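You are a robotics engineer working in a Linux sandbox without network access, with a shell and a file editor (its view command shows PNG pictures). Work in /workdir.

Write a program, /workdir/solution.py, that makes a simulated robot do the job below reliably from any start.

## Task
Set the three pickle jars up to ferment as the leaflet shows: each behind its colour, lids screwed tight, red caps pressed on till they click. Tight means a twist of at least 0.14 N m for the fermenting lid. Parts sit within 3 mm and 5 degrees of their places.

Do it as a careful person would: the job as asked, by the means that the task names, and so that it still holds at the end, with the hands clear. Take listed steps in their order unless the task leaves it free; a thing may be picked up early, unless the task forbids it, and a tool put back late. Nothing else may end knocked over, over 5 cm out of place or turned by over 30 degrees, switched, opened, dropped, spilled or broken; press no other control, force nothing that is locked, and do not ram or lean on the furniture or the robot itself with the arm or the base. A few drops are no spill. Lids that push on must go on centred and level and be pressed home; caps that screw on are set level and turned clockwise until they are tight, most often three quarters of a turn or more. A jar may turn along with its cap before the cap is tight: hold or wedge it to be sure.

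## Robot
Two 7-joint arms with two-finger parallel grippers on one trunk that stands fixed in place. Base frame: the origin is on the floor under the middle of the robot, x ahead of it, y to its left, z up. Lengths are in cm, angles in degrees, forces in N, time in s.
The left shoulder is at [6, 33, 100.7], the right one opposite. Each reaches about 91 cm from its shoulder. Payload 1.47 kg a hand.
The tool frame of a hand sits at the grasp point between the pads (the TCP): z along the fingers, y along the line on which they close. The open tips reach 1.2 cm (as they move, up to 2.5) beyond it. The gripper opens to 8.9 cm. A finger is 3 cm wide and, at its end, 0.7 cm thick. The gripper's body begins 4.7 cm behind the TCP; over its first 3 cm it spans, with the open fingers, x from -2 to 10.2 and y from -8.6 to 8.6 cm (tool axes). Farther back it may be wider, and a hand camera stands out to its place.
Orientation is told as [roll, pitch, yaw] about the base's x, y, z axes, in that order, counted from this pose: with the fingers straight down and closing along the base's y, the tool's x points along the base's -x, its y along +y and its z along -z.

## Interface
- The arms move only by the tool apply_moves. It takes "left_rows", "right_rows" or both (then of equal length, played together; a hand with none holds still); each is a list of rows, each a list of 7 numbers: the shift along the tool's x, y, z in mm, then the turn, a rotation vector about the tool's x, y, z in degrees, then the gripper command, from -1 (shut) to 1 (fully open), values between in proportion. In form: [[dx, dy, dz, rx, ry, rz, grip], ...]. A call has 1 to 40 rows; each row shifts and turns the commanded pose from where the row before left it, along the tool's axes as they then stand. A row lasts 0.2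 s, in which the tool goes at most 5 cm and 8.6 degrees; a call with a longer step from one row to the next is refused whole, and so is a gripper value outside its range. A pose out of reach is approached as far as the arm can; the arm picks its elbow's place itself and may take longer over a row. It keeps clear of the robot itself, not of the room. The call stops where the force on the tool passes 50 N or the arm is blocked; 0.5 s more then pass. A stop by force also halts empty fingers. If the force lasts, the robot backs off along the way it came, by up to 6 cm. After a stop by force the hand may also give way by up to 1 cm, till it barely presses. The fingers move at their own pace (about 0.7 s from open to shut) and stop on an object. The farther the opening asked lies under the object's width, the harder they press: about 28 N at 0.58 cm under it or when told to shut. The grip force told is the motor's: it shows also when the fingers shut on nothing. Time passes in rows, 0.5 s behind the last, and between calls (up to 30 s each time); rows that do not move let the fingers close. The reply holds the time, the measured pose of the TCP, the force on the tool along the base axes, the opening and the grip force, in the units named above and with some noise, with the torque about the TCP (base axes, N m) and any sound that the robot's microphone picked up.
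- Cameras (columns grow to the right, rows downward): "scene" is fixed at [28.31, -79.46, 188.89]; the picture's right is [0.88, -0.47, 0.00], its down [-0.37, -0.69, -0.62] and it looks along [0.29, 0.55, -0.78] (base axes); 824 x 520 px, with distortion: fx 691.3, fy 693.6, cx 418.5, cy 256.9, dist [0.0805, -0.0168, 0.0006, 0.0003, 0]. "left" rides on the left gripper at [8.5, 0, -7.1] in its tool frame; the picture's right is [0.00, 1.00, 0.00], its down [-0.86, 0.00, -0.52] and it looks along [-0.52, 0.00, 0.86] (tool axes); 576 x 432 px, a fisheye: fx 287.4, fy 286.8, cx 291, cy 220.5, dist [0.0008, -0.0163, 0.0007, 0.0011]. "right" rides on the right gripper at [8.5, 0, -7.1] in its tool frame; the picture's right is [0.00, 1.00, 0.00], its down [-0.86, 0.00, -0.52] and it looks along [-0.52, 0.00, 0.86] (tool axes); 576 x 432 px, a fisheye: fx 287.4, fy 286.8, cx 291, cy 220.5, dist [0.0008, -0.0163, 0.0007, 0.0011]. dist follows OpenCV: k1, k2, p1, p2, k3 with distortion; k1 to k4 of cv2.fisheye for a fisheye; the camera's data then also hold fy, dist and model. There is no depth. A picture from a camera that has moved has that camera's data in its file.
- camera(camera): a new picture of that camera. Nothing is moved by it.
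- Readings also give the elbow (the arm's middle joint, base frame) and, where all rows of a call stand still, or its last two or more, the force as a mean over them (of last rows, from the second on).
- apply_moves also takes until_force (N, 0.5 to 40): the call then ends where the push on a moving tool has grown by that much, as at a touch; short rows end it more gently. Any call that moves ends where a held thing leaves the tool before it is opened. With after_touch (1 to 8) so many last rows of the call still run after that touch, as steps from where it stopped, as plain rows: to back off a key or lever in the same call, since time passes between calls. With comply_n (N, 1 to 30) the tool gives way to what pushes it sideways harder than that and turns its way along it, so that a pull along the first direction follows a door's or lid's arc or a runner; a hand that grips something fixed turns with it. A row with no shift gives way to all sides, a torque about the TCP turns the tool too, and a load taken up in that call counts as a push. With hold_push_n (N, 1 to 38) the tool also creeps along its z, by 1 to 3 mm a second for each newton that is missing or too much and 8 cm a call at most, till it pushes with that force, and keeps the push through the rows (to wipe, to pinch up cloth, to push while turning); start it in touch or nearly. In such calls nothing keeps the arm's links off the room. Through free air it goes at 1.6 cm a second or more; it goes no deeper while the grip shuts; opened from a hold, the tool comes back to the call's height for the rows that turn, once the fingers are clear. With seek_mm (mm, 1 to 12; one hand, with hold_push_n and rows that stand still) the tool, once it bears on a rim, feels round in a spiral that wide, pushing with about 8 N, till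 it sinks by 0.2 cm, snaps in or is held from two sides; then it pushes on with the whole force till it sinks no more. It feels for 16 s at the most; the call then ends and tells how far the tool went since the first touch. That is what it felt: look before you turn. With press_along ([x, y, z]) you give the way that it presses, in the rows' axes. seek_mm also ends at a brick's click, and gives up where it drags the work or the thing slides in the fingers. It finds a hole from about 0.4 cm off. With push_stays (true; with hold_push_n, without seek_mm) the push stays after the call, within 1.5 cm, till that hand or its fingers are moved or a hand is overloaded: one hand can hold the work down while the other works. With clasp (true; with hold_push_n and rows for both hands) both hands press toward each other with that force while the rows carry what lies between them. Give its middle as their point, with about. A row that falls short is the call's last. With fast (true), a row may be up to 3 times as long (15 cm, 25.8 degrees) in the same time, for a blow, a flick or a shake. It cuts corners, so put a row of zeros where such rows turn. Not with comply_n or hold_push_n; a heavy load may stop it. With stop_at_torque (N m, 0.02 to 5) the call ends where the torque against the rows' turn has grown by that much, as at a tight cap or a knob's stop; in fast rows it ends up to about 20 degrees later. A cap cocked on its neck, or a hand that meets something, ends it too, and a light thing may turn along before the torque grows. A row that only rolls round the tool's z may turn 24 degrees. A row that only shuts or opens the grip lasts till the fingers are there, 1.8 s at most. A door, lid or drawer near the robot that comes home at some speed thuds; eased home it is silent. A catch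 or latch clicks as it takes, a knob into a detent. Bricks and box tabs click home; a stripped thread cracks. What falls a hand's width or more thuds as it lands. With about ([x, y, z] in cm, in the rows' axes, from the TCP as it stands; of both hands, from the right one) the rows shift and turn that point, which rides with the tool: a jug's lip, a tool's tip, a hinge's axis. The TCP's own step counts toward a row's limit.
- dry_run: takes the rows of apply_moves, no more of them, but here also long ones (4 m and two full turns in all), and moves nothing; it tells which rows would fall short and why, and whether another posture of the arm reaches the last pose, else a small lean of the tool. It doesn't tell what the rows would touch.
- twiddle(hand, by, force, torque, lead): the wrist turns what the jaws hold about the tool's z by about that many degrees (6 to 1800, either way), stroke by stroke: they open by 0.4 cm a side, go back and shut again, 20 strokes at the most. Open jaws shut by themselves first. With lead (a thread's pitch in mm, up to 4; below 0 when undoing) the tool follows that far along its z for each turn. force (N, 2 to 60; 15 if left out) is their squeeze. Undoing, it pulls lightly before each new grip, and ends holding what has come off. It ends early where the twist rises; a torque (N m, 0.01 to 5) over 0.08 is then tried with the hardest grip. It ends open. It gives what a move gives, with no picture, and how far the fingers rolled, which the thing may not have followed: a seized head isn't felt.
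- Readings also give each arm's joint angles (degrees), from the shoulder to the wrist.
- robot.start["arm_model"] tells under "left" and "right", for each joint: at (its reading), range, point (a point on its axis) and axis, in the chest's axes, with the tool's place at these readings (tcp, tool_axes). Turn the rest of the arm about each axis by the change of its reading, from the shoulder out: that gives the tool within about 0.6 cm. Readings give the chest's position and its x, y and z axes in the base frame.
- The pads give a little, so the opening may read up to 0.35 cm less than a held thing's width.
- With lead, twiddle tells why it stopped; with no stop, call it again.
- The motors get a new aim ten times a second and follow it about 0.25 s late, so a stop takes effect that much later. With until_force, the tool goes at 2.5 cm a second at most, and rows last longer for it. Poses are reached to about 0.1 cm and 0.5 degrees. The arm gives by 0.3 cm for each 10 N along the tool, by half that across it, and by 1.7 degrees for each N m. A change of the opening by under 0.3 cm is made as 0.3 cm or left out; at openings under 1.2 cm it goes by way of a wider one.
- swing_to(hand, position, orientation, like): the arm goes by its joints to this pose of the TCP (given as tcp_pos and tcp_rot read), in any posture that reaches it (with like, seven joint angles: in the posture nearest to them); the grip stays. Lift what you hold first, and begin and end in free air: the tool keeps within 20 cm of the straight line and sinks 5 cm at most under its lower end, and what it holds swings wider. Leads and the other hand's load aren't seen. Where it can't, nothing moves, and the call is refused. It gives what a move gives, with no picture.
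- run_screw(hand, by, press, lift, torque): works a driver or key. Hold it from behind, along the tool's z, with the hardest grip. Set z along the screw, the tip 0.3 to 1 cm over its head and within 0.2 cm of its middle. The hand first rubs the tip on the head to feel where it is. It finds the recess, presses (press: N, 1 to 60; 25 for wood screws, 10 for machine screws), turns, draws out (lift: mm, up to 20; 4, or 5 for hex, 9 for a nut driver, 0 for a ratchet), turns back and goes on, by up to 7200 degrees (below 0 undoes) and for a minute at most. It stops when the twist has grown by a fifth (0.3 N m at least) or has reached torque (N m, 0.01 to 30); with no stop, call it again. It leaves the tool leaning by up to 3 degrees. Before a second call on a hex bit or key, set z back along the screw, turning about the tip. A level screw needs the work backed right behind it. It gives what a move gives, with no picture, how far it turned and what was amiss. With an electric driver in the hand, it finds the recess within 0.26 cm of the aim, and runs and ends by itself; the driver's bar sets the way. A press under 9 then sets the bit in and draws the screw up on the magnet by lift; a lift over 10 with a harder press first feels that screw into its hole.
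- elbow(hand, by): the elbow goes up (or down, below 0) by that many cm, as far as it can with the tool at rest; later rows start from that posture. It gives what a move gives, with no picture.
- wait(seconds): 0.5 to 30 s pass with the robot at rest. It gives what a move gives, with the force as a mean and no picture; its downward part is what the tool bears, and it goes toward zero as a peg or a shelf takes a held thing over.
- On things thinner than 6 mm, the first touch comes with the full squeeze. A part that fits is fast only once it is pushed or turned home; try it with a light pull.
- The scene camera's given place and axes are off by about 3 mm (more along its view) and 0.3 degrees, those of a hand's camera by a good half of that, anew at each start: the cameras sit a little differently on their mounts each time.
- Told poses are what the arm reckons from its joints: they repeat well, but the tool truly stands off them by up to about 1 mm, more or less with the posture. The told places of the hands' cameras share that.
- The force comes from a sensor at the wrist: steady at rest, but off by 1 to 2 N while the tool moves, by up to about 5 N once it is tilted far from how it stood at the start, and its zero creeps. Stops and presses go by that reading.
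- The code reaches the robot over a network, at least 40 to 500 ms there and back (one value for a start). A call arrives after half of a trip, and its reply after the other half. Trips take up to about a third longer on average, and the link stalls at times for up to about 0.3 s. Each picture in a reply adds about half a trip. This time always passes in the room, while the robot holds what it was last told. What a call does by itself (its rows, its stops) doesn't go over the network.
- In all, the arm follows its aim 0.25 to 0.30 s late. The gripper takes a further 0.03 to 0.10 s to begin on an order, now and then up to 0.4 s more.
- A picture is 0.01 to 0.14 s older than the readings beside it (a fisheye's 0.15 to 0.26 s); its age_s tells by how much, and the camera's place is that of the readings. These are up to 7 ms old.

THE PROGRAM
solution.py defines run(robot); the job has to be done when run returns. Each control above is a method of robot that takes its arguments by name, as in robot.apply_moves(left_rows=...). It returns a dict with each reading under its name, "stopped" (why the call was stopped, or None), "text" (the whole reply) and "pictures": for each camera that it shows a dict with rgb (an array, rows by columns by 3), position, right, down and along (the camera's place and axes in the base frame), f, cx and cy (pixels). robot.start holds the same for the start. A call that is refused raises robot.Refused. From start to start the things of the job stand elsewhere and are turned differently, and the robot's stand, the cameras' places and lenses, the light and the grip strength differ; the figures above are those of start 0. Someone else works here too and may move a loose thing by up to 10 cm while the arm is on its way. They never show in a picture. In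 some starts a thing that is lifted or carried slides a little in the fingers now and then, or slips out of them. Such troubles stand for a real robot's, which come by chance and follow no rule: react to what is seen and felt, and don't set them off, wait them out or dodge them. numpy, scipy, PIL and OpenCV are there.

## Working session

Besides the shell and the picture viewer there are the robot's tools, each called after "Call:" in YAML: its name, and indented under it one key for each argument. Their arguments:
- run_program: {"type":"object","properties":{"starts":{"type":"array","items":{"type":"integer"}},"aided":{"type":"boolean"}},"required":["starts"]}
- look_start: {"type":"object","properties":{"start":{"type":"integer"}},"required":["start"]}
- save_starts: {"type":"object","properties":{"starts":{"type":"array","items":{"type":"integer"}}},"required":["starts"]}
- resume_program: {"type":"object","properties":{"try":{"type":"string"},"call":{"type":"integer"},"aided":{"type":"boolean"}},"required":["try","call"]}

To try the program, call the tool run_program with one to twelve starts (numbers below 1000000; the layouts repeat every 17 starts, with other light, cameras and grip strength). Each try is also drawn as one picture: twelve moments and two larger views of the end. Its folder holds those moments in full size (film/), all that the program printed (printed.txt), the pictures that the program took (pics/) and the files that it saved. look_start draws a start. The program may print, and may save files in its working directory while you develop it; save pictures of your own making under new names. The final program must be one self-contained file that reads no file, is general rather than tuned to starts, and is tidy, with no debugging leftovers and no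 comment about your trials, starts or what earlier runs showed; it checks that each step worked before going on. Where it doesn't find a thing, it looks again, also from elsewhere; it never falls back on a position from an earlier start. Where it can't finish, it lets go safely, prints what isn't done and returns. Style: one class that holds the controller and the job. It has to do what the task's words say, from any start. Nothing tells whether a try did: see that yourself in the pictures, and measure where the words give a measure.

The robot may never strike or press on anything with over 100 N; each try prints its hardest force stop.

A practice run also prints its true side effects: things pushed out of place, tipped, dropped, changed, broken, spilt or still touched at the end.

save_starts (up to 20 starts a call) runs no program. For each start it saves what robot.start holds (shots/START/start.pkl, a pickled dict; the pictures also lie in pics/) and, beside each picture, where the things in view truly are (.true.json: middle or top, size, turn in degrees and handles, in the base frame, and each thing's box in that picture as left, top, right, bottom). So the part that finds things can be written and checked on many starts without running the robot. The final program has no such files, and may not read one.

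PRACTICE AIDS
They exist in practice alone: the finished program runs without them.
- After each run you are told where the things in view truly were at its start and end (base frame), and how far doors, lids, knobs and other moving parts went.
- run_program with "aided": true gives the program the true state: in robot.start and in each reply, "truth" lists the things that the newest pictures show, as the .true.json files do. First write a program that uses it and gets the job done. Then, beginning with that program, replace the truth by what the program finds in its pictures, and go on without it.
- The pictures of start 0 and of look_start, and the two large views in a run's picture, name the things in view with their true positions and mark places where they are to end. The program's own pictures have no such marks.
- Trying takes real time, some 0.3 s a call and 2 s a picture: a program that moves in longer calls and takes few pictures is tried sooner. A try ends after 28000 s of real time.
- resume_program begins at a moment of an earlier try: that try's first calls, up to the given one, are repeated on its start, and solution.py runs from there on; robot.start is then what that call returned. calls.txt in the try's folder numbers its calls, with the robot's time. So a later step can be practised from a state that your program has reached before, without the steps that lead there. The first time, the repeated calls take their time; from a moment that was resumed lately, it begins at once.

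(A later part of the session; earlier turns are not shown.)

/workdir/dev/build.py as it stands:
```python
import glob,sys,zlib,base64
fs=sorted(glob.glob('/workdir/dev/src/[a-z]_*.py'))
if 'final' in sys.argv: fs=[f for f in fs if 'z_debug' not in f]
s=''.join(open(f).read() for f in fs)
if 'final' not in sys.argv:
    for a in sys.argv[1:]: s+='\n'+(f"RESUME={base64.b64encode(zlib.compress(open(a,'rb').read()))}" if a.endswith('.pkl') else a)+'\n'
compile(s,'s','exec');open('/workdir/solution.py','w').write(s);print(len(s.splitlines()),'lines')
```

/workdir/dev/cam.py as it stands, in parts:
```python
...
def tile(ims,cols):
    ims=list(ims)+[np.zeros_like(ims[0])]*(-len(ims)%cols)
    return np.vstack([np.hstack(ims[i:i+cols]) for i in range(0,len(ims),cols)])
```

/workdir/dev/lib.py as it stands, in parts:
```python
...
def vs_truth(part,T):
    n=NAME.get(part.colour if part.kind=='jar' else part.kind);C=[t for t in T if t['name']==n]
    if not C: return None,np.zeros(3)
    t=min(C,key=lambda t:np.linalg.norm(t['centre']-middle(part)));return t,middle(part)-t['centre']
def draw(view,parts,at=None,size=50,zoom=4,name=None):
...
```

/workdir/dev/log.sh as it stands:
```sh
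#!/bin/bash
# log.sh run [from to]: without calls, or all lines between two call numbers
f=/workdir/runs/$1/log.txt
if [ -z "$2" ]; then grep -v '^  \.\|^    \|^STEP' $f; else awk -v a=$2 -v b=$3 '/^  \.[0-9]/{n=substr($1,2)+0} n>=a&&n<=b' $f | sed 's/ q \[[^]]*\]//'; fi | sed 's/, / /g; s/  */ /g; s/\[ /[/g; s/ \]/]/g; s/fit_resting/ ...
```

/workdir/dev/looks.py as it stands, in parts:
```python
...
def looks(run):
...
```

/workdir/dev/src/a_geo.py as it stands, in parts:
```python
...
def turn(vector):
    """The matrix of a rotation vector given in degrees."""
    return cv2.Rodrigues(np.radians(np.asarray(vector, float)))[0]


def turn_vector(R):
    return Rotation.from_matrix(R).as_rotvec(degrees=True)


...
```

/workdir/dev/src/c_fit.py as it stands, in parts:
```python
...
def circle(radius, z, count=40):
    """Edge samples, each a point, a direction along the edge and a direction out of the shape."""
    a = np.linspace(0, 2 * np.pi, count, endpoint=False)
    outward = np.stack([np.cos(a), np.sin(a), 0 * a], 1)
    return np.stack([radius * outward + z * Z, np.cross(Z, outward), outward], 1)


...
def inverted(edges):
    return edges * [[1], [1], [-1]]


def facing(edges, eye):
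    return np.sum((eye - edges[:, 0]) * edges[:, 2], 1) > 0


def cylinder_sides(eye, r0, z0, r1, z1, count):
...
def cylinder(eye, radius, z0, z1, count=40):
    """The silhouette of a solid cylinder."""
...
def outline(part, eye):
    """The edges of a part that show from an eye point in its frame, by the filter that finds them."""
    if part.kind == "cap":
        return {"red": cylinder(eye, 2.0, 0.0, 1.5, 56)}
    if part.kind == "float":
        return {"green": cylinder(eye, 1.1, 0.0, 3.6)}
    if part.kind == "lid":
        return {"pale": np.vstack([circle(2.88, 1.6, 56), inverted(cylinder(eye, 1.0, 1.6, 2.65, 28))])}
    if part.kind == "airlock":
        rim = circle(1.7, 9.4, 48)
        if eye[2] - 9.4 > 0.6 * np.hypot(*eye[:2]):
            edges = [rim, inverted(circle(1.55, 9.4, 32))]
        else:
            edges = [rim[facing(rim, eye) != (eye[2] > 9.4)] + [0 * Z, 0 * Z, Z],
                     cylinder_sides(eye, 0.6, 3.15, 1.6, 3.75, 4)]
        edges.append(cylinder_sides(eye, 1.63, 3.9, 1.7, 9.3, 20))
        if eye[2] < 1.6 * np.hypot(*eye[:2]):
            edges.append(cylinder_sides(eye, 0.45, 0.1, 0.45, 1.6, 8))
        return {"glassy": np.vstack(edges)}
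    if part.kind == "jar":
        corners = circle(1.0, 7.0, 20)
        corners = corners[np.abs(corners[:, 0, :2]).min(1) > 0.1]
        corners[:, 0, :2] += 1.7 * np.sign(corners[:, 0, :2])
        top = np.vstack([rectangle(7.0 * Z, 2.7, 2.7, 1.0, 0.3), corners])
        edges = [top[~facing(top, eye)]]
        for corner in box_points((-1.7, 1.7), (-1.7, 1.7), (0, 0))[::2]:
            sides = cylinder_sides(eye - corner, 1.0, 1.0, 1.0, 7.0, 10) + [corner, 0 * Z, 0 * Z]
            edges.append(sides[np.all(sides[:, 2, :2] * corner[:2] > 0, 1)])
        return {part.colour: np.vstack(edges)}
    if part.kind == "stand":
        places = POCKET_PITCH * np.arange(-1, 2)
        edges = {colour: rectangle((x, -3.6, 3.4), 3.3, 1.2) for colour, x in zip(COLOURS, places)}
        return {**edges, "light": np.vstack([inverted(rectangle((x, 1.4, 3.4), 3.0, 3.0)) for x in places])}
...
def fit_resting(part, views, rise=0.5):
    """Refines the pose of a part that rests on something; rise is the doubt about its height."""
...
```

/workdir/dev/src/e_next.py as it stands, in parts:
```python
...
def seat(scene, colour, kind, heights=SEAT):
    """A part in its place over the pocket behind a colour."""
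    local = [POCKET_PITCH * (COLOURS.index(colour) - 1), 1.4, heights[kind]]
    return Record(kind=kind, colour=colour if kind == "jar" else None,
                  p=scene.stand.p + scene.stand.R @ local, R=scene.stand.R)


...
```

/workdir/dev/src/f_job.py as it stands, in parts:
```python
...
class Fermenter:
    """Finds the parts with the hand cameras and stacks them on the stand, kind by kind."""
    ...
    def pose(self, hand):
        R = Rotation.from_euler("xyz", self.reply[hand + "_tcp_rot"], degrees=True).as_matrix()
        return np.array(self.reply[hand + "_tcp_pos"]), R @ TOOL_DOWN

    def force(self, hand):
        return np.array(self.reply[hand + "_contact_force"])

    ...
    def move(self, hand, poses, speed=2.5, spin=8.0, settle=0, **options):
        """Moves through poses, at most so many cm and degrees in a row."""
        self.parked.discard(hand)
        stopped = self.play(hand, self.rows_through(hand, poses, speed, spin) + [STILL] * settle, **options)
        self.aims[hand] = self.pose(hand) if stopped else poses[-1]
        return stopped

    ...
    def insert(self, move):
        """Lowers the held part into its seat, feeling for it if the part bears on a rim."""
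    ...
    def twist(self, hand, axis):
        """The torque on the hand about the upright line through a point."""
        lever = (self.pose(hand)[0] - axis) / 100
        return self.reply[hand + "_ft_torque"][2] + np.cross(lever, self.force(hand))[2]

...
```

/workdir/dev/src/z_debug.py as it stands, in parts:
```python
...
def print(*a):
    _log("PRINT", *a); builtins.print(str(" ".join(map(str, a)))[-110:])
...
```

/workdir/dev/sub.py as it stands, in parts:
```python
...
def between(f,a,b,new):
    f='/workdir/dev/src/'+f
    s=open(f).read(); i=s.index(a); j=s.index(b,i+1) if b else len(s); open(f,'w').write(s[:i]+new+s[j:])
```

View /workdir/runs/011_start12/film.png

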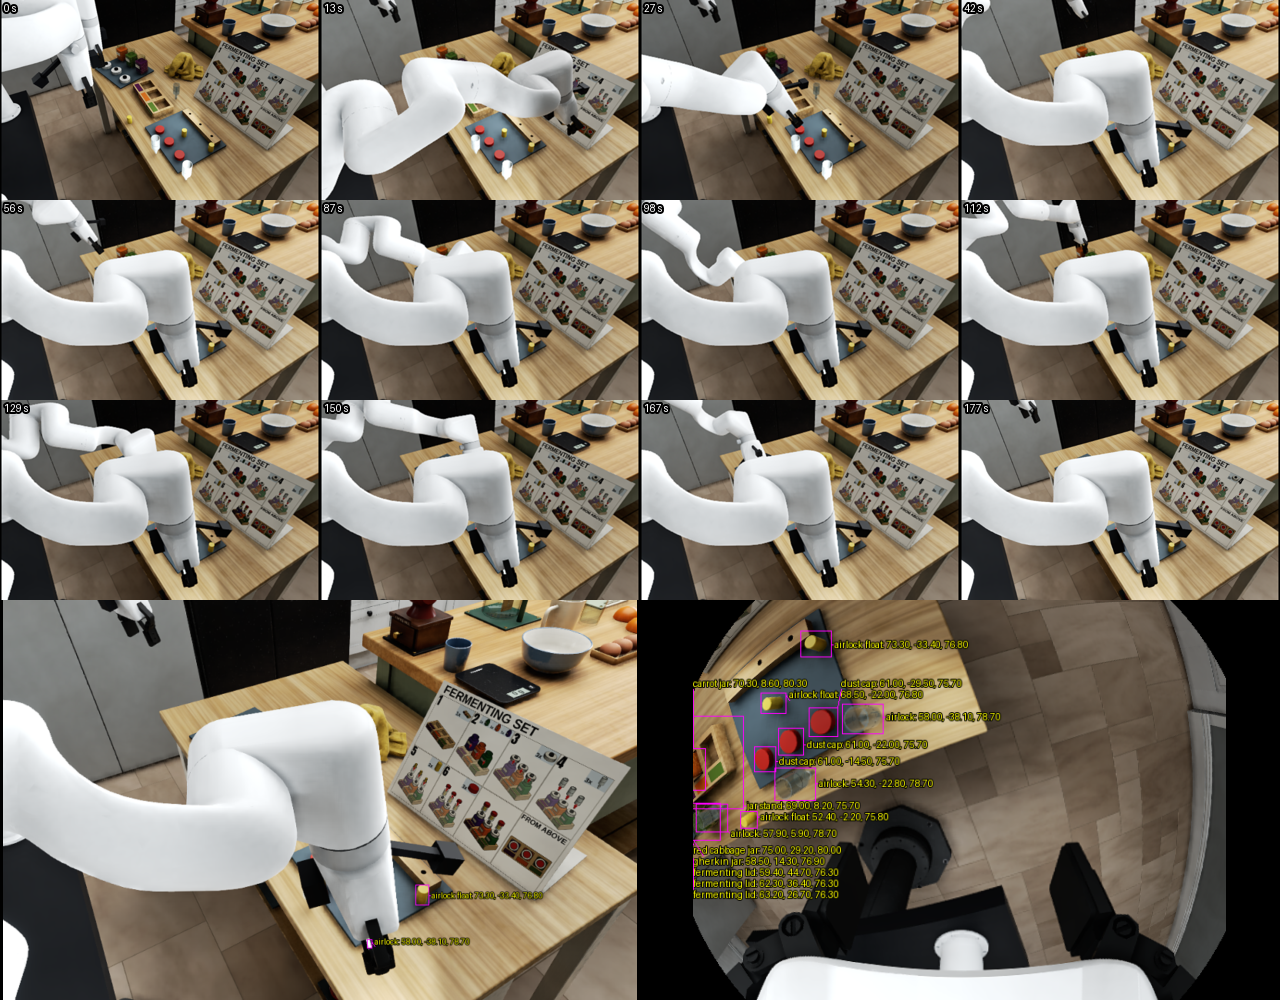

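```bash
cd /workdir; dev/log.sh 011_start13 | grep -v "sc \.[12]" | sed 's/tyaw.*moved/mv/; s/tyaw.*slid/slid/; s/\[[0-9. -]*\] sc/sc/' | tail -n +2 | cut -c1-100; grep -n "TIGHTEN" -B1 runs/011_start13/log.txt
```

```text
PICK purplejar [74.73 27.02 80.09] left lean 8 cost .9
 fr #31 purplejar sc .49 ERR [-.08 .04 .08] dyaw -.1 moved [-. .01 -.01]
 fr #33 purplejar sc .45 ERR [-.09 .05 .06] dyaw -.1 moved [-.01 .01 -.01]
LINE_UP purple
 fh #37 purplejar sc .64 tilt .8 ERR [-.23 .07 -.12] dyaw -.6 slid [-.09 -.04 .23] .6
 fr #37 stand sc .85 ERR [-.24 .06 -.12] dyaw .2 moved [-.09 .05 .01]
 fh #39 purplejar sc .63 tilt .4 ERR [-.17 .06 -.16] dyaw -.6 slid [.02 -.01 .03] .0
 fr #39 stand sc .86 ERR [-.24 .06 -.11] dyaw .2 moved [-. . .01]
 lower .24 foot [74.84 15.38 74.83]
 fr #48 purplejar sc .64 ERR [-.25 .05 -.11] dyaw .5 moved [-.08 -.09 -.01]
PICK orangejar [74.74 45.38 80.04] left lean 16 cost 1.5
 fr #51 orangejar sc .58 ERR [-.04 .03 .04] dyaw -.4 moved [.02 .05 -.01]
 fr #53 orangejar sc .51 ERR [-.06 .03 .01] dyaw -.3 moved [-.02 . -.02]
LINE_UP orange
 fh #56 orangejar sc .64 tilt .7 ERR [-.23 .12 -.26] dyaw -.7 slid [-.08 -. .21] .9
 fr #56 stand sc .65 ERR [-.2 .04 -.14] dyaw -.1 moved [.05 -.02 -.04]
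 fh #58 orangejar sc .62 tilt .4 ERR [-.21 .04 -.25] ttilt 1 dyaw -.5 slid [-.02 -.01 -.03] -.0
 fr #58 stand sc .63 ERR [-.21 .04 -.12] dyaw -.1 moved [-.01 . .02]
 lower .28 foot [73.04 7.47 74.86]
 fr #67 orangejar sc .56 ERR [-.24 .09 -.12] dyaw -.2 moved [-.1 .07 -.]
PICK greenjar [74.73 36.22 80.11] left lean 16 cost .8
 fr #70 greenjar sc .48 ERR [-.03 .02 .1] dyaw -.0 moved [.04 -. -.01]
 fr #72 greenjar sc .43 ERR [-.05 .02 .08] dyaw -.2 moved [-.02 . -.01]
LINE_UP green
 fh #75 greenjar sc .57 tilt .8 ERR [-.17 .08 -.14] dyaw .0 slid [-.1 -.01 .23] .8
 fr #75 stand sc .44 ERR [-.16 .06 -.15] dyaw -.2 moved [.06 .02 -.03]
 fr #75 stand sc .31 ERR [-. -.01 -.1] dyaw .6 moved [-.49 -.05 .02]
 fr #75 stand sc .31 ERR [.09 1.11 -.16] dyaw -.2 moved [-.05 .47 -.04]
 fr #75 stand sc .32 ERR [-.4 -1. -.17] dyaw -.2 moved [.16 -.43 -.05]
 fr #75 stand sc .33 ERR [-.23 -.27 -.16] dyaw -.2 moved [-.36 .3 -.04]
 fh #77 greenjar sc .54 tilt .2 ERR [-.16 .08 -.17] ttilt 1 dyaw .6 slid [.02 . .02] .0
 fr #77 stand sc .38 ERR [-.16 .07 -.17] dyaw -.2 moved [-.01 . -.03]
 lower .34 foot [71.26 -.54 74.87]
 fr #82 greenjar sc .53 ERR [-.17 .03 -.18] dyaw .2 moved [-.1 -.03 -.]
PICK lid [62.77 45.41 76.27] left lean 16 cost 1.0
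 fr #86 lid sc .71 ERR [-.03 -.01 .01] mv [. -.02 .04]
 fr #88 lid sc .66 ERR [-. .01 .05] mv [.02 .02 .03]
LINE_UP green
 fh #91 lid sc .53 tilt .1 ERR [-.01 .09 -.03] slid [.07 -.01 -.01] -.0
 fr #91 greenjar sc .67 ERR [-.02 .03 -.18] dyaw -.4 moved [.04 -.04 -.01]
 fh #93 lid sc .54 tilt .1 ERR [.01 .07 .02] slid [. -.01 -.01] -.0
 fr #93 greenjar sc .59 ERR [-.03 .03 -.17] dyaw .0 moved [.04 -.04 -.]
 lower .52 foot [71.34 -.57 84.04]
 fr #102 lid sc .68 ERR [-.01 .03 -.11] mv [.06 -.03 .11]
TIGHTEN green
 fr #105 lid sc .66 ERR [-.01 -.01 -.11] mv [.06 -.07 .11]
 fr #107 lid sc .49 ERR [-.03 -.02 -.05] mv [-.02 -.01 .06]
 fr #114 lid sc .47 ERR [.06 .13 .14] mv [.09 .04 -.01]
 fr #121 lid sc .43 ERR [.09 .15 .17] mv [.03 .02 -.07]
PRINT twist -.020720362715539946
PICK lid [62.77 36.23 76.3] left lean 16 cost 1.2
 fr #130 lid sc .72 ERR [-.01 .04 .04] mv [.02 .01 .04]
 fr #132 lid sc .65 ERR [.01 .05 .07] mv [.01 .01 .03]
LINE_UP orange
 fh #135 lid sc .51 tilt .4 ERR [-.01 .01 .09] slid [.04 -.01 -.04] .0
 fr #135 orangejar sc .66 ERR [-.12 .02 -.17] dyaw .4 moved [-.02 -.03 -.]
 fh #137 lid sc .51 tilt .4 ERR [.06 .07 .02] slid [.03 . -.] .0
 fr #137 orangejar sc .61 ERR [-.12 .04 -.17] dyaw .1 moved [-.02 -. .]
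 lower .55 foot [73.14 7.49 84.08]
 fr #142 lid sc .65 ERR [-.08 .05 -.11] mv [.02 .01 .11]
TIGHTEN orange
 fr #145 lid sc .69 ERR [-.1 .03 -.11] mv [. -.01 .11]
 fr #147 lid sc .59 ERR [-.08 .05 -.07] mv [.01 .02 .04]
 fr #154 lid sc .53 ERR [-.05 .1 .08] mv [.03 -.05 -.06]
 fr #161 lid sc .54 ERR [.09 .13 .1] mv [.04 .03 -.07]
PRINT twist -.04994265262417824
PICK lid [62.76 27.05 76.33] left lean 16 cost .8
 fr #170 lid sc .71 ERR [-.02 .06 .07] mv [.02 .01 .03]
 fr #172 lid sc .66 ERR [-. .06 .08] mv [.02 -. .01]
LINE_UP purple
 fh #175 lid sc .51 tilt .4 ERR [.01 .03 .08] slid [.01 -.01 -.04] .0
 fr #175 purplejar sc .63 ERR [-.1 -. -.18] dyaw -.3 moved [-.07 -.13 -.01]
 fh #177 lid sc .55 tilt .4 ERR [-.04 .08 .11] slid [-.02 -.01 .] .0
 fr #177 purplejar sc .60 ERR [-.1 .01 -.17] dyaw -.2 moved [-.07 -.12 -.]
 lower .55 foot [75. 15.38 84.08]
 fr #186 lid sc .67 ERR [-.02 .02 -.11] mv [.01 -.11 .11]
TIGHTEN purple
 fr #189 lid sc .73 ERR [.03 .03 -.1] mv [.07 -.1 .12]
 fr #191 lid sc .48 ERR [.02 .05 -.01] mv [-.01 .02 .1]
 fr #198 lid sc .44 ERR [-.04 .1 .18] mv [.04 .06 -.02]
 fr #205 lid sc .40 ERR [-.05 .13 .29] mv [-.01 .03 -.08]
PRINT twist .030532612492397283
PICK airlock [55.35 -28.41 78.66] right lean 28 cost .0
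 fr #216 airlock sc .48 ERR [-.05 -.05 -.05] mv [-. .06 -.01]
 fr #218 airlock sc .53 ERR [-.07 -.05 -.06] mv [-.02 -. -.01]
LINE_UP green
 fh #221 airlock sc .45 tilt .3 ERR [-.07 -.07 -.17] slid [-.04 .03 .08] .0
 fr #221 lid sc .77 ERR [-.01 -. -.17] mv [.06 -.06 .05]
 fh #223 airlock sc .40 tilt .3 ERR [-.04 -.04 -.17] slid [-.02 .02 -.02] .0
 fr #223 lid sc .79 ERR [. . -.19] mv [.07 -.06 .03]
 lower .36 foot [71.3 -.64 84.39]
PRESS ('right' 15)
 fr #234 airlock sc .42 ERR [-.11 -.07 -.18] mv [.05 -.04 -.01]
PICK airlock [54.48 -5.32 78.55] left lean 28 cost .0
 fr #240 airlock sc .37 ERR [-.02 .06 -.15] mv [-. .08 -.]
 fr #242 airlock sc .40 ERR [-. .09 -.13] mv [.02 .03 .02]
LINE_UP orange
 fh #245 airlock sc .49 tilt .1 ERR [-.07 .05 -.18] slid [-.11 -.01 .05] .0
 fr #245 lid sc .78 ERR [.01 .08 -.17] mv [.01 -.06 .05]
 fh #247 airlock sc .42 tilt .1 ERR [-.11 .06 -.2] slid [-.03 .01 .02] .0
 fr #247 lid sc .80 ERR [.02 .07 -.19] mv [.02 -.07 .03]
 lower .23 foot [73.04 7.39 84.26]
PRESS ('left' 15)
 fr #258 airlock sc .45 ERR [-.08 .09 -.18] mv [.02 -.05 -.]
 fr #258 airlock sc .04 ERR [-.52 .71 -.17] mv [-.07 -.04 -.]
 fr #258 airlock sc .07 ERR [-.35 -.45 -.17] mv [.1 .01 .]
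PICK airlock [51.59 -18.54 78.62] left lean 28 cost .0
 fr #261 airlock sc .39 ERR [-. .09 -.08] mv [.01 .13 -.]
 fr #263 airlock sc .38 ERR [.02 .08 -.08] mv [.03 -.01 .]
LINE_UP purple
 fh #266 airlock sc .48 tilt .2 ERR [-.13 .1 -.18] slid [-.14 -.03 .1] .0
 fr #266 lid sc .78 ERR [-.06 -. -.18] mv [-.02 -.04 .05]
 fh #268 airlock sc .42 tilt .2 ERR [-.06 .11 -.24] slid [-.02 .01 .02] -.0
 fr #268 lid sc .79 ERR [-.03 -.01 -.2] mv [. -.04 .02]
 lower .24 foot [74.94 15.44 84.27]
PRESS ('left' 15)
 fr #283 airlock sc .46 ERR [-.05 .08 -.17] mv [-.01 -.05 -.]
 fr #283 airlock sc .05 ERR [-.3 .54 -.17] mv [.09 -.2 .]
 fr #283 airlock sc .06 ERR [-.31 -.48 -.17] mv [.07 -.01 .]
PICK float [73.79 -14.14 76.77] right lean 24 cost .4
 fr #289 float sc .63 ERR [-.05 -.03 -.03] mv [-.04 .01 -.]
 fr #291 float sc .54 ERR [-.07 -.04 -.04] mv [-.01 -. -.]
LINE_UP green
 fh #295 float sc .67 tilt .6 ERR [-.03 -.04 -.24] slid [-.16 .03 .16] -.6
 fr #295 airlock sc .33 ERR [-.03 -.05 -.17] mv [.14 -.02 .]
PRINT Starting over from a new look: the airlock is not where it was
SET_DOWN [58. -4. 73.87]
 fh #298 float sc .64 tilt .2 ERR [-.12 -.02 -.24] ttilt 1 slid [. -. .02] -.0
 lower .13 foot [57.98 -3.92 73.75]
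PRINT Not done: float at purple not in place float at orange not in place float at green not in plac
END cpu 27.480215625
148-STEP after call 102
149:TIGHTEN green
--
197-STEP after call 142
198:TIGHTEN orange
--
250-STEP after call 186
251:TIGHTEN purple
```

```bash
cd /workdir; export OMP_NUM_THREADS=1 OPENBLAS_NUM_THREADS=1; W=200 dev/log.sh 011_start13 99 127 | grep -v "^ f[rh]"; dev/log.sh 011_start13 224 233; python3 dev/looks.py 90 2 5 011_start13 77 121 205 221 223 240 242 283 295 glassy 295
```

```text
 .99 t189 ap l9 until=3.0 [71.24 -.53 86.61] [.0 16.0 150.0] F [.5 -.6 1.0] T [.1 .02 .0] w 5.6 in row 8 (left hand): the force on the tool changed by as much as was asked; the commanded p 
 lower .52 foot [71.34 -.57 84.04]
 .100 t190 ap l1 [71.24 -.53 86.6] [.0 16.0 150.0] F [.0 .0 .4] T [.01 .03 .0] w 6.76 
 .101 t192 ap l5 [71.23 -.49 90.47] [.0 16.0 150.0] F [.3 -.3 .3] T [.06 .06 .0] w 6.76 
STEP after call 102
TIGHTEN green
 .103 t196 ap l15 [71.14 -.58 90.61] [-.1 20.2 -147.4] F [-.3 -.1 .2] T [.01 -.03 -.01] w 6.76 
 .104 t197 ap l1 [71.14 -.57 90.61] [-.1 20.2 -147.4] F [-.3 .0 .3] T [-.01 -.02 -.01] w 6.76 
 .106 t199 ap l9 until=6 [71.17 -.65 86.65] [-.1 20.1 -147.4] F [-.1 -.1 .2] T [.01 .0 .0] w 6.76 
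 .108 t201 ap l4 [71.17 -.65 86.73] [-.1 20.2 -147.4] F [-.1 .3 .4] T [-.05 .02 -.01] w 6.76 
 .109 t202 ap l1 [71.18 -.68 86.74] [-.1 20.2 -147.4] F [.0 -.3 .5] T [.0 .02 .0] w 5.64 
 .110 t208 ap l25 stop_=.2 [71.29 -.48 86.59] [.2 20.2 92.9] F [.2 .1 3.7] T [.06 .12 .02] w 5.64 
 .111 t209 ap l1 [71.26 -.48 86.57] [.2 20.2 92.7] F [.0 -.4 .2] T [.07 .0 .0] w 6.68 
 .112 t215 ap l25 [71.16 -.71 86.6] [-.1 20.0 -147.2] F [-.5 .1 .2] T [-.02 -.04 -.01] w 6.68 
 .113 t216 ap l2 until=6 [71.18 -.68 86.64] [-.1 20.0 -147.2] F [-.2 .1 .5] T [-.02 .01 .0] w 6.68 
 .115 t218 ap l4 [71.32 -.63 86.64] [-.1 20.0 -147.2] F [-.2 .3 .6] T [-.05 .02 -.01] w 6.68 
 .116 t219 ap l1 [71.31 -.63 86.65] [-.1 20.0 -147.2] F [-.2 -.2 .4] T [.01 .01 .0] w 5.64 
 .117 t225 ap l25 stop_=.2 [71.31 -.61 86.49] [.1 20.1 92.4] F [-.7 -.3 4.2] T [.08 .24 -.02] w 5.64 
 .118 t226 ap l1 [71.47 -.5 86.3] [-.1 19.7 92.8] F [.2 -.4 .3] T [.06 .03 -.01] w 6.68 
 .119 t232 ap l25 [71.34 -.59 86.59] [.2 20.4 -147.1] F [.6 -.3 .4] T [.03 .1 .03] w 6.68 
 .120 t233 ap l2 until=6 [71.32 -.62 86.58] [.1 20.4 -147.2] F [-.1 -.3 .0] T [.04 .0 .01] w 6.68 
 .122 t234 ap l4 [71.33 -.6 86.45] [.1 20.4 -147.2] F [.4 .1 .4] T [-.02 .08 .01] w 6.68 
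 .123 t236 ap l1 [71.39 -.63 86.53] [.2 20.5 -147.2] F [-.7 1.1 2.9] T [-.06 .04 .0] w 5.64 
 .124 t242 ap l25 stop_=.2 [71.28 -.6 86.36] [.5 20.2 100.4] F [.7 .5 1.0] T [.03 -.01 -.03] w 5.64 in row 24 (left hand): the torque grew by the amount asked; the commanded pose is now the me 
 .125 t243 ap l4 [71.27 -.6 86.36] [.5 20.2 100.5] F [-.2 .4 .7] T [.06 .01 -.01] w 5.64 
PRINT twist -.020720362715539946
 .126 t244 ap l1 [71.27 -.61 86.36] [.5 20.2 100.5] F [.0 -.4 .4] T [.07 .0 .0] w 6.76 
 .127 t245 ap l2 [71.32 -.62 90.38] [.5 20.2 100.5] F [.4 .0 .1] T [.0 .06 -.02] w 6.76 
STEP after call 127
PICK lid [62.77 36.23 76.3] left lean 16 cost 1.2
 .224 t435 ap r4 [71.07 -.69 94.9] [-.1 28.3 -150.2] F [.0 -.4 .1] T [.12 .04 .03] w 3.28 
 .225 t438 ap r13 until=3.0 [71.09 -.69 92.73] [.1 28.1 -150.1] F [-.7 -1.2 .4] T [.01 .03 .01] w 3.28 in row 13 (right hand): the force on the tool changed by as much as
 lower .36 foot [71.3 -.64 84.39]
PRESS ('right' 15)
 .226 t440 ap r2 [71.1 -.67 92.74] [.0 28.2 -150.2] F [-.5 -1.2 .0] T [.03 .05 .02] w 3.28 
 .227 t441 ap r4 [71.09 -.69 92.73] [.1 28.2 -150.1] F [-1.8 -1.9 4.7] T [-.04 .14 .02] w 3.28 
 .228 t442 ap r4 [71.1 -.66 92.72] [.2 28.3 -150.1] F [-3.2 -2.6 9.4] T [-.17 .21 .0] w 3.28 
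 .229 t444 ap r4 [71.16 -.64 92.72] [.3 28.6 -149.9] F [-4.1 -3.6 13.6] T [-.19 .22 .06] w 3.28 
 .230 t445 ap r3 [71.13 -.65 92.71] [.4 28.8 -150.0] F [-3.9 -3.7 14.4] T [-.17 .17 .04] w 3.28 
 .231 t446 ap r3 [71.14 -.67 92.72] [.0 28.3 -150.2] F [.6 -.3 .4] T [.07 .0 .02] w 3.28 
 .232 t447 ap r1 [71.14 -.67 92.71] [.0 28.3 -150.2] F [.1 -.3 .4] T [.11 .04 .03] w 4.28 
 .233 t449 ap r7 [71.13 -.7 97.98] [.0 28.3 -150.2] F [.2 -.2 .1] T [.11 .05 .02] w 4.28 
 fr #234 airlock [71.29 -.57 89.02] sc .42 ERR [-.11 -.07 -.18] tyaw 33.0 moved [.05 -.04 -.01]
 fr #234 airlock [71.67 -.49 89.03] sc .21 ERR [.27 .01 -.17] tyaw 33.0 moved [-.26 .05 .]
 fr #234 airlock [71.51 -.16 89.03] sc .17 ERR [.11 .34 -.17] tyaw 33.0 moved [-.07 -.23 .]
 fr #234 airlock [70.86 -.05 89.03] sc .10 ERR [-.54 .45 -.17] tyaw 33.0 moved [-.02 -.12 .]
 fr #234 airlock [70.58 -.65 89.03] sc .11 ERR [-.82 -.15 -.17] tyaw 33.0 moved [.04 -.12 -.]
 fr #234 airlock [71.06 -.86 89.03] sc .18 ERR [-.34 -.36 -.17] tyaw 33.0 moved [.18 .28 .]
 fr #234 airlock [71.5 -.99 89.03] sc .10 ERR [.1 -.49 -.17] tyaw 33.0 moved [-.08 .15 -.]
STEP after call 234
PICK airlock [54.48 -5.32 78.55] left lean 28 cost .0
```

View /workdir/dev/a.png

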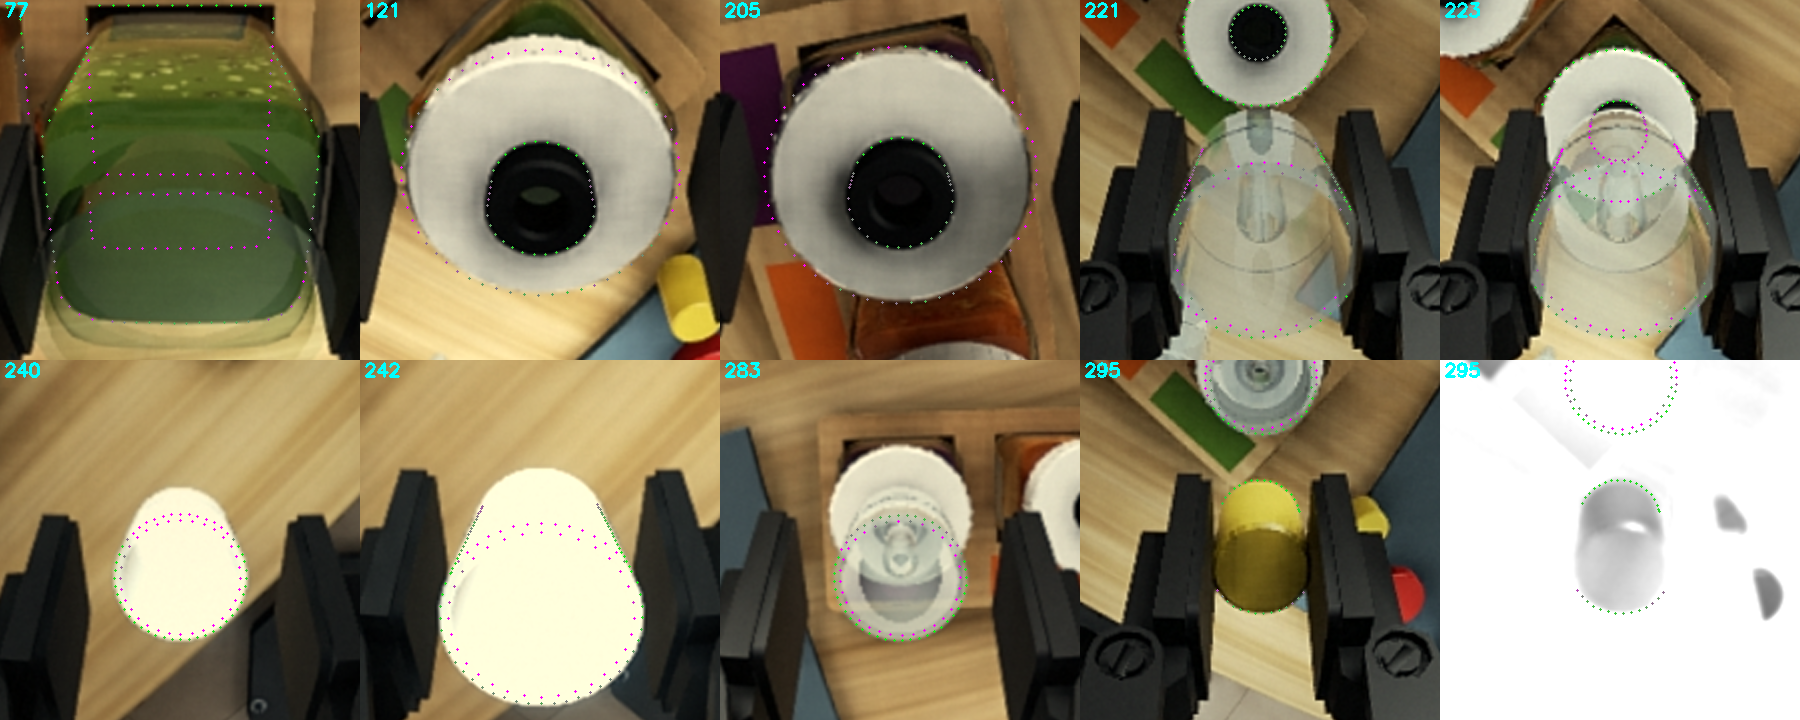

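```bash
cd /workdir; cat > /tmp/exp.py <<'E'
def run(robot):
    f=Fermenter(robot);h='left';f.opening[h]=4.9;c=np.array([71.37,-.6,84]);p0,R0=f.pose(h)
    at=lambda a:(c+turn(-a*Z)@(p0-c)-a/900*Z,turn(-a*Z)@R0)
    f.move(h,[at(a) for a in range(0,85,7)],spin=5,settle=4);o=[]
    for a in np.arange(86,150,2.0):
        f.move(h,[at(a)],settle=5);got=-turn_vector(f.pose(h)[1]@R0.T)[2]
        o.append(f"{a:.0f}/{got:.1f}:{f.twist(h,c):.2f}{f.reply.get('heard','')}")
        if f.twist(h,c)>0.9: break
    print(' '.join(o));print(f.force(h))
E
python3 dev/build.py "$(cat /tmp/exp.py)" "print=builtins.print"
```

```text
1540 lines
```

Call:
resume_program:
  try: "011_start13"
  call: 123
  aided: true

```text
start 13: the program ran to its end; ended at 283 s after 23 calls; force stops 0; side effects: pj lid0 is still touched; picture: runs/012_start13/film.png
truly, at the start (base frame, cm): jar stand middle [71.9, 7.7, 75.7], turned -103.0 degrees; red cabbage jar middle [74.8, 27.0, 80.0], turned -90.0 degrees; airlock middle [54.5, -5.3, 78.7], turned 11.0 degrees; airlock float middle [66.1, -11.5, 76.8], turned 86.0 degrees; carrot jar middle [74.8, 45.4, 80.0], turned -90.0 degrees; airlock middle [55.4, -28.3, 78.7], turned 4.0 degrees; airlock float middle [69.3, -24.5, 76.8], turned -93.0 degrees; gherkin jar middle [74.8, 36.2, 80.0], turned -90.0 degrees; airlock middle [51.6, -18.5, 78.7], turned 15.0 degrees; airlock float middle [73.8, -14.1, 76.8], turned -174.0 degrees; fermenting lid middle [62.8, 45.4, 76.3], turned -90.0 degrees; dust cap middle [62.1, -16.7, 75.7], turned -93.0 degrees; fermenting lid middle [62.8, 36.2, 76.3], turned -90.0 degrees; dust cap middle [61.8, -24.2, 75.7], turned -93.0 degrees; fermenting lid middle [62.8, 27.0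, 76.3], turned -90.0 degrees; dust cap middle [60.0, -36.2, 75.7], turned 73.0 degrees
truly, at the end (base frame, cm): jar stand middle [72.0, 7.7, 75.7], turned -103.0 degrees; red cabbage jar middle [75.1, 15.3, 80.0], turned -103.0 degrees; airlock middle [54.5, -5.3, 78.7], turned 11.0 degrees; airlock float middle [66.1, -11.5, 76.8], turned 86.0 degrees; carrot jar middle [73.3, 7.4, 80.0], turned -103.0 degrees; airlock middle [55.4, -28.3, 78.7], turned 4.0 degrees; airlock float middle [69.3, -24.5, 76.8], turned -93.0 degrees; gherkin jar middle [71.3, -0.6, 80.0], turned -106.0 degrees; airlock middle [51.6, -18.5, 78.7], turned 15.0 degrees; airlock float middle [73.8, -14.1, 76.8], turned -174.0 degrees; fermenting lid middle [71.4, -0.6, 85.0], turned -168.0 degrees; dust cap middle [62.1, -16.7, 75.7], turned -93.0 degrees; fermenting lid middle [62.8, 36.2, 76.3], turned -90.0 degrees; dust cap middle [61.8, -24.2, 75.7], turned -93.0 degrees; fermenting lid middle [62.8, 27.0, 76.3], turned -90.0 degrees; dust cap middle [60.0, -36.2, 75.7], turned 73.0 degrees
86/85.9:0.01 88/87.9:0.04 90/90.1:0.02 92/91.9:0.04 94/93.9:0.01 96/96.0:0.02 98/97.9:0.03 100/99.8:0.08 102/101.6:0.06 104/103.5:0.09 106/105.7:0.08 108/107.6:0.12 110/109.6:0.17 112/111.6:0.15 114/113.7:0.16 116/115.5:0.21 118/117.6:0.22 120/119.5:0.25 122/121.4:0.23 124/123.3:0.20 126/124.8:0.57 128/126.3:0.95
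[-4.2  0.2  0.1]
```

```bash
cd /workdir; export OMP_NUM_THREADS=1 OPENBLAS_NUM_THREADS=1
python3 - <<'E'
import sys; sys.path.insert(0,'dev'); from sub import *
between('c_fit.py','''    if part.kind == "lid":
        return {"pale"''','''    if part.kind == "jar":
        corners''','''    if part.kind == "lid":
        rim = circle(2.83, 1.6, 64)
        return {"pale": np.vstack([rim[~facing(rim, eye)], inverted(cylinder(eye, 1.0, 1.6, 2.65, 28))])}
    if part.kind == "airlock":
        rim, floor = circle(1.7, 9.4, 48), circle(1.62, 3.8, 32)
        if eye[2] - 9.4 > 0.6 * np.hypot(*eye[:2]):
            wall = max(0.09, 0.007 * np.linalg.norm(eye - 9.4 * Z))
            edges = [rim, inverted(circle(1.7 - wall, 9.4, 24)), floor[facing(floor, eye * [0.5, 0.5, 1])]]
        else:
            edges = [rim[facing(rim, eye) != (eye[2] > 9.4)] + [0 * Z, 0 * Z, Z],
                     cylinder_sides(eye, 0.6, 3.15, 1.6, 3.75, 4)]
        edges.append(cylinder_sides(eye, 1.63, 3.9, 1.7, 9.3, 20))
        if hasattr(part, "stacked"):
            lid = circle(2.83, 0.7, 48)
            return {"glassy": np.vstack(edges), "pale": lid[~facing(lid, eye)]}
        if eye[2] < 1.6 * np.hypot(*eye[:2]):
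            edges.append(cylinder_sides(eye, 0.45, 0.1, 0.45, 1.6, 8))
        return {"glassy": np.vstack(edges)}
''')
sub('e_next.py','''colour=colour if kind == "jar" else None,
''','''colour=colour if kind == "jar" else None, stacked=True,
''')
E
cat > /tmp/t.py <<'E'
import sys; sys.path.insert(0,'dev')
from looks import *
view,L=looks('011_start13');ims=[]
for n in (88,91,121,205,221,218,240,242,245,283,258,295):
    v=view(n);l=max([l for l in L if l[2][-1]==n and (l[0]=='held')==(n in(91,221,245))],key=lambda l:l[1].score);p=l[1]
    if n in (283,258,295): p.stacked=True
    f=fit_resting(p,[v],rise=.3);print(n,p.kind,round(p.score,2),round(f.score,2),vs_truth(f,l[4])[1]);ims.append(draw(v,[f],size=85,zoom=1.8))
cv2.imwrite('dev/a.png',tile(ims,6))
E
python3 /tmp/t.py
```

```text
88 lid 0.66 0.66 [0.07 0.08 0.18]
91 lid 0.53 0.62 [0.08 0.04 0.11]
121 lid 0.43 0.6 [0.07 0.13 0.15]
205 lid 0.4 0.51 [-0.06  0.08  0.23]
221 airlock 0.45 0.34 [-0.11 -0.11 -0.31]
218 airlock 0.53 0.37 [-0.19 -0.06 -0.3 ]
240 airlock 0.37 0.42 [-0.    0.04 -0.1 ]
242 airlock 0.4 0.49 [ 0.01  0.08 -0.09]
245 airlock 0.49 0.29 [-0.13  0.07 -0.34]
283 airlock 0.46 0.52 [-0.04  0.08 -0.21]
258 airlock 0.45 0.53 [-0.09  0.09 -0.24]
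295 airlock 0.33 0.42 [-0.03 -0.09 -0.31]
```

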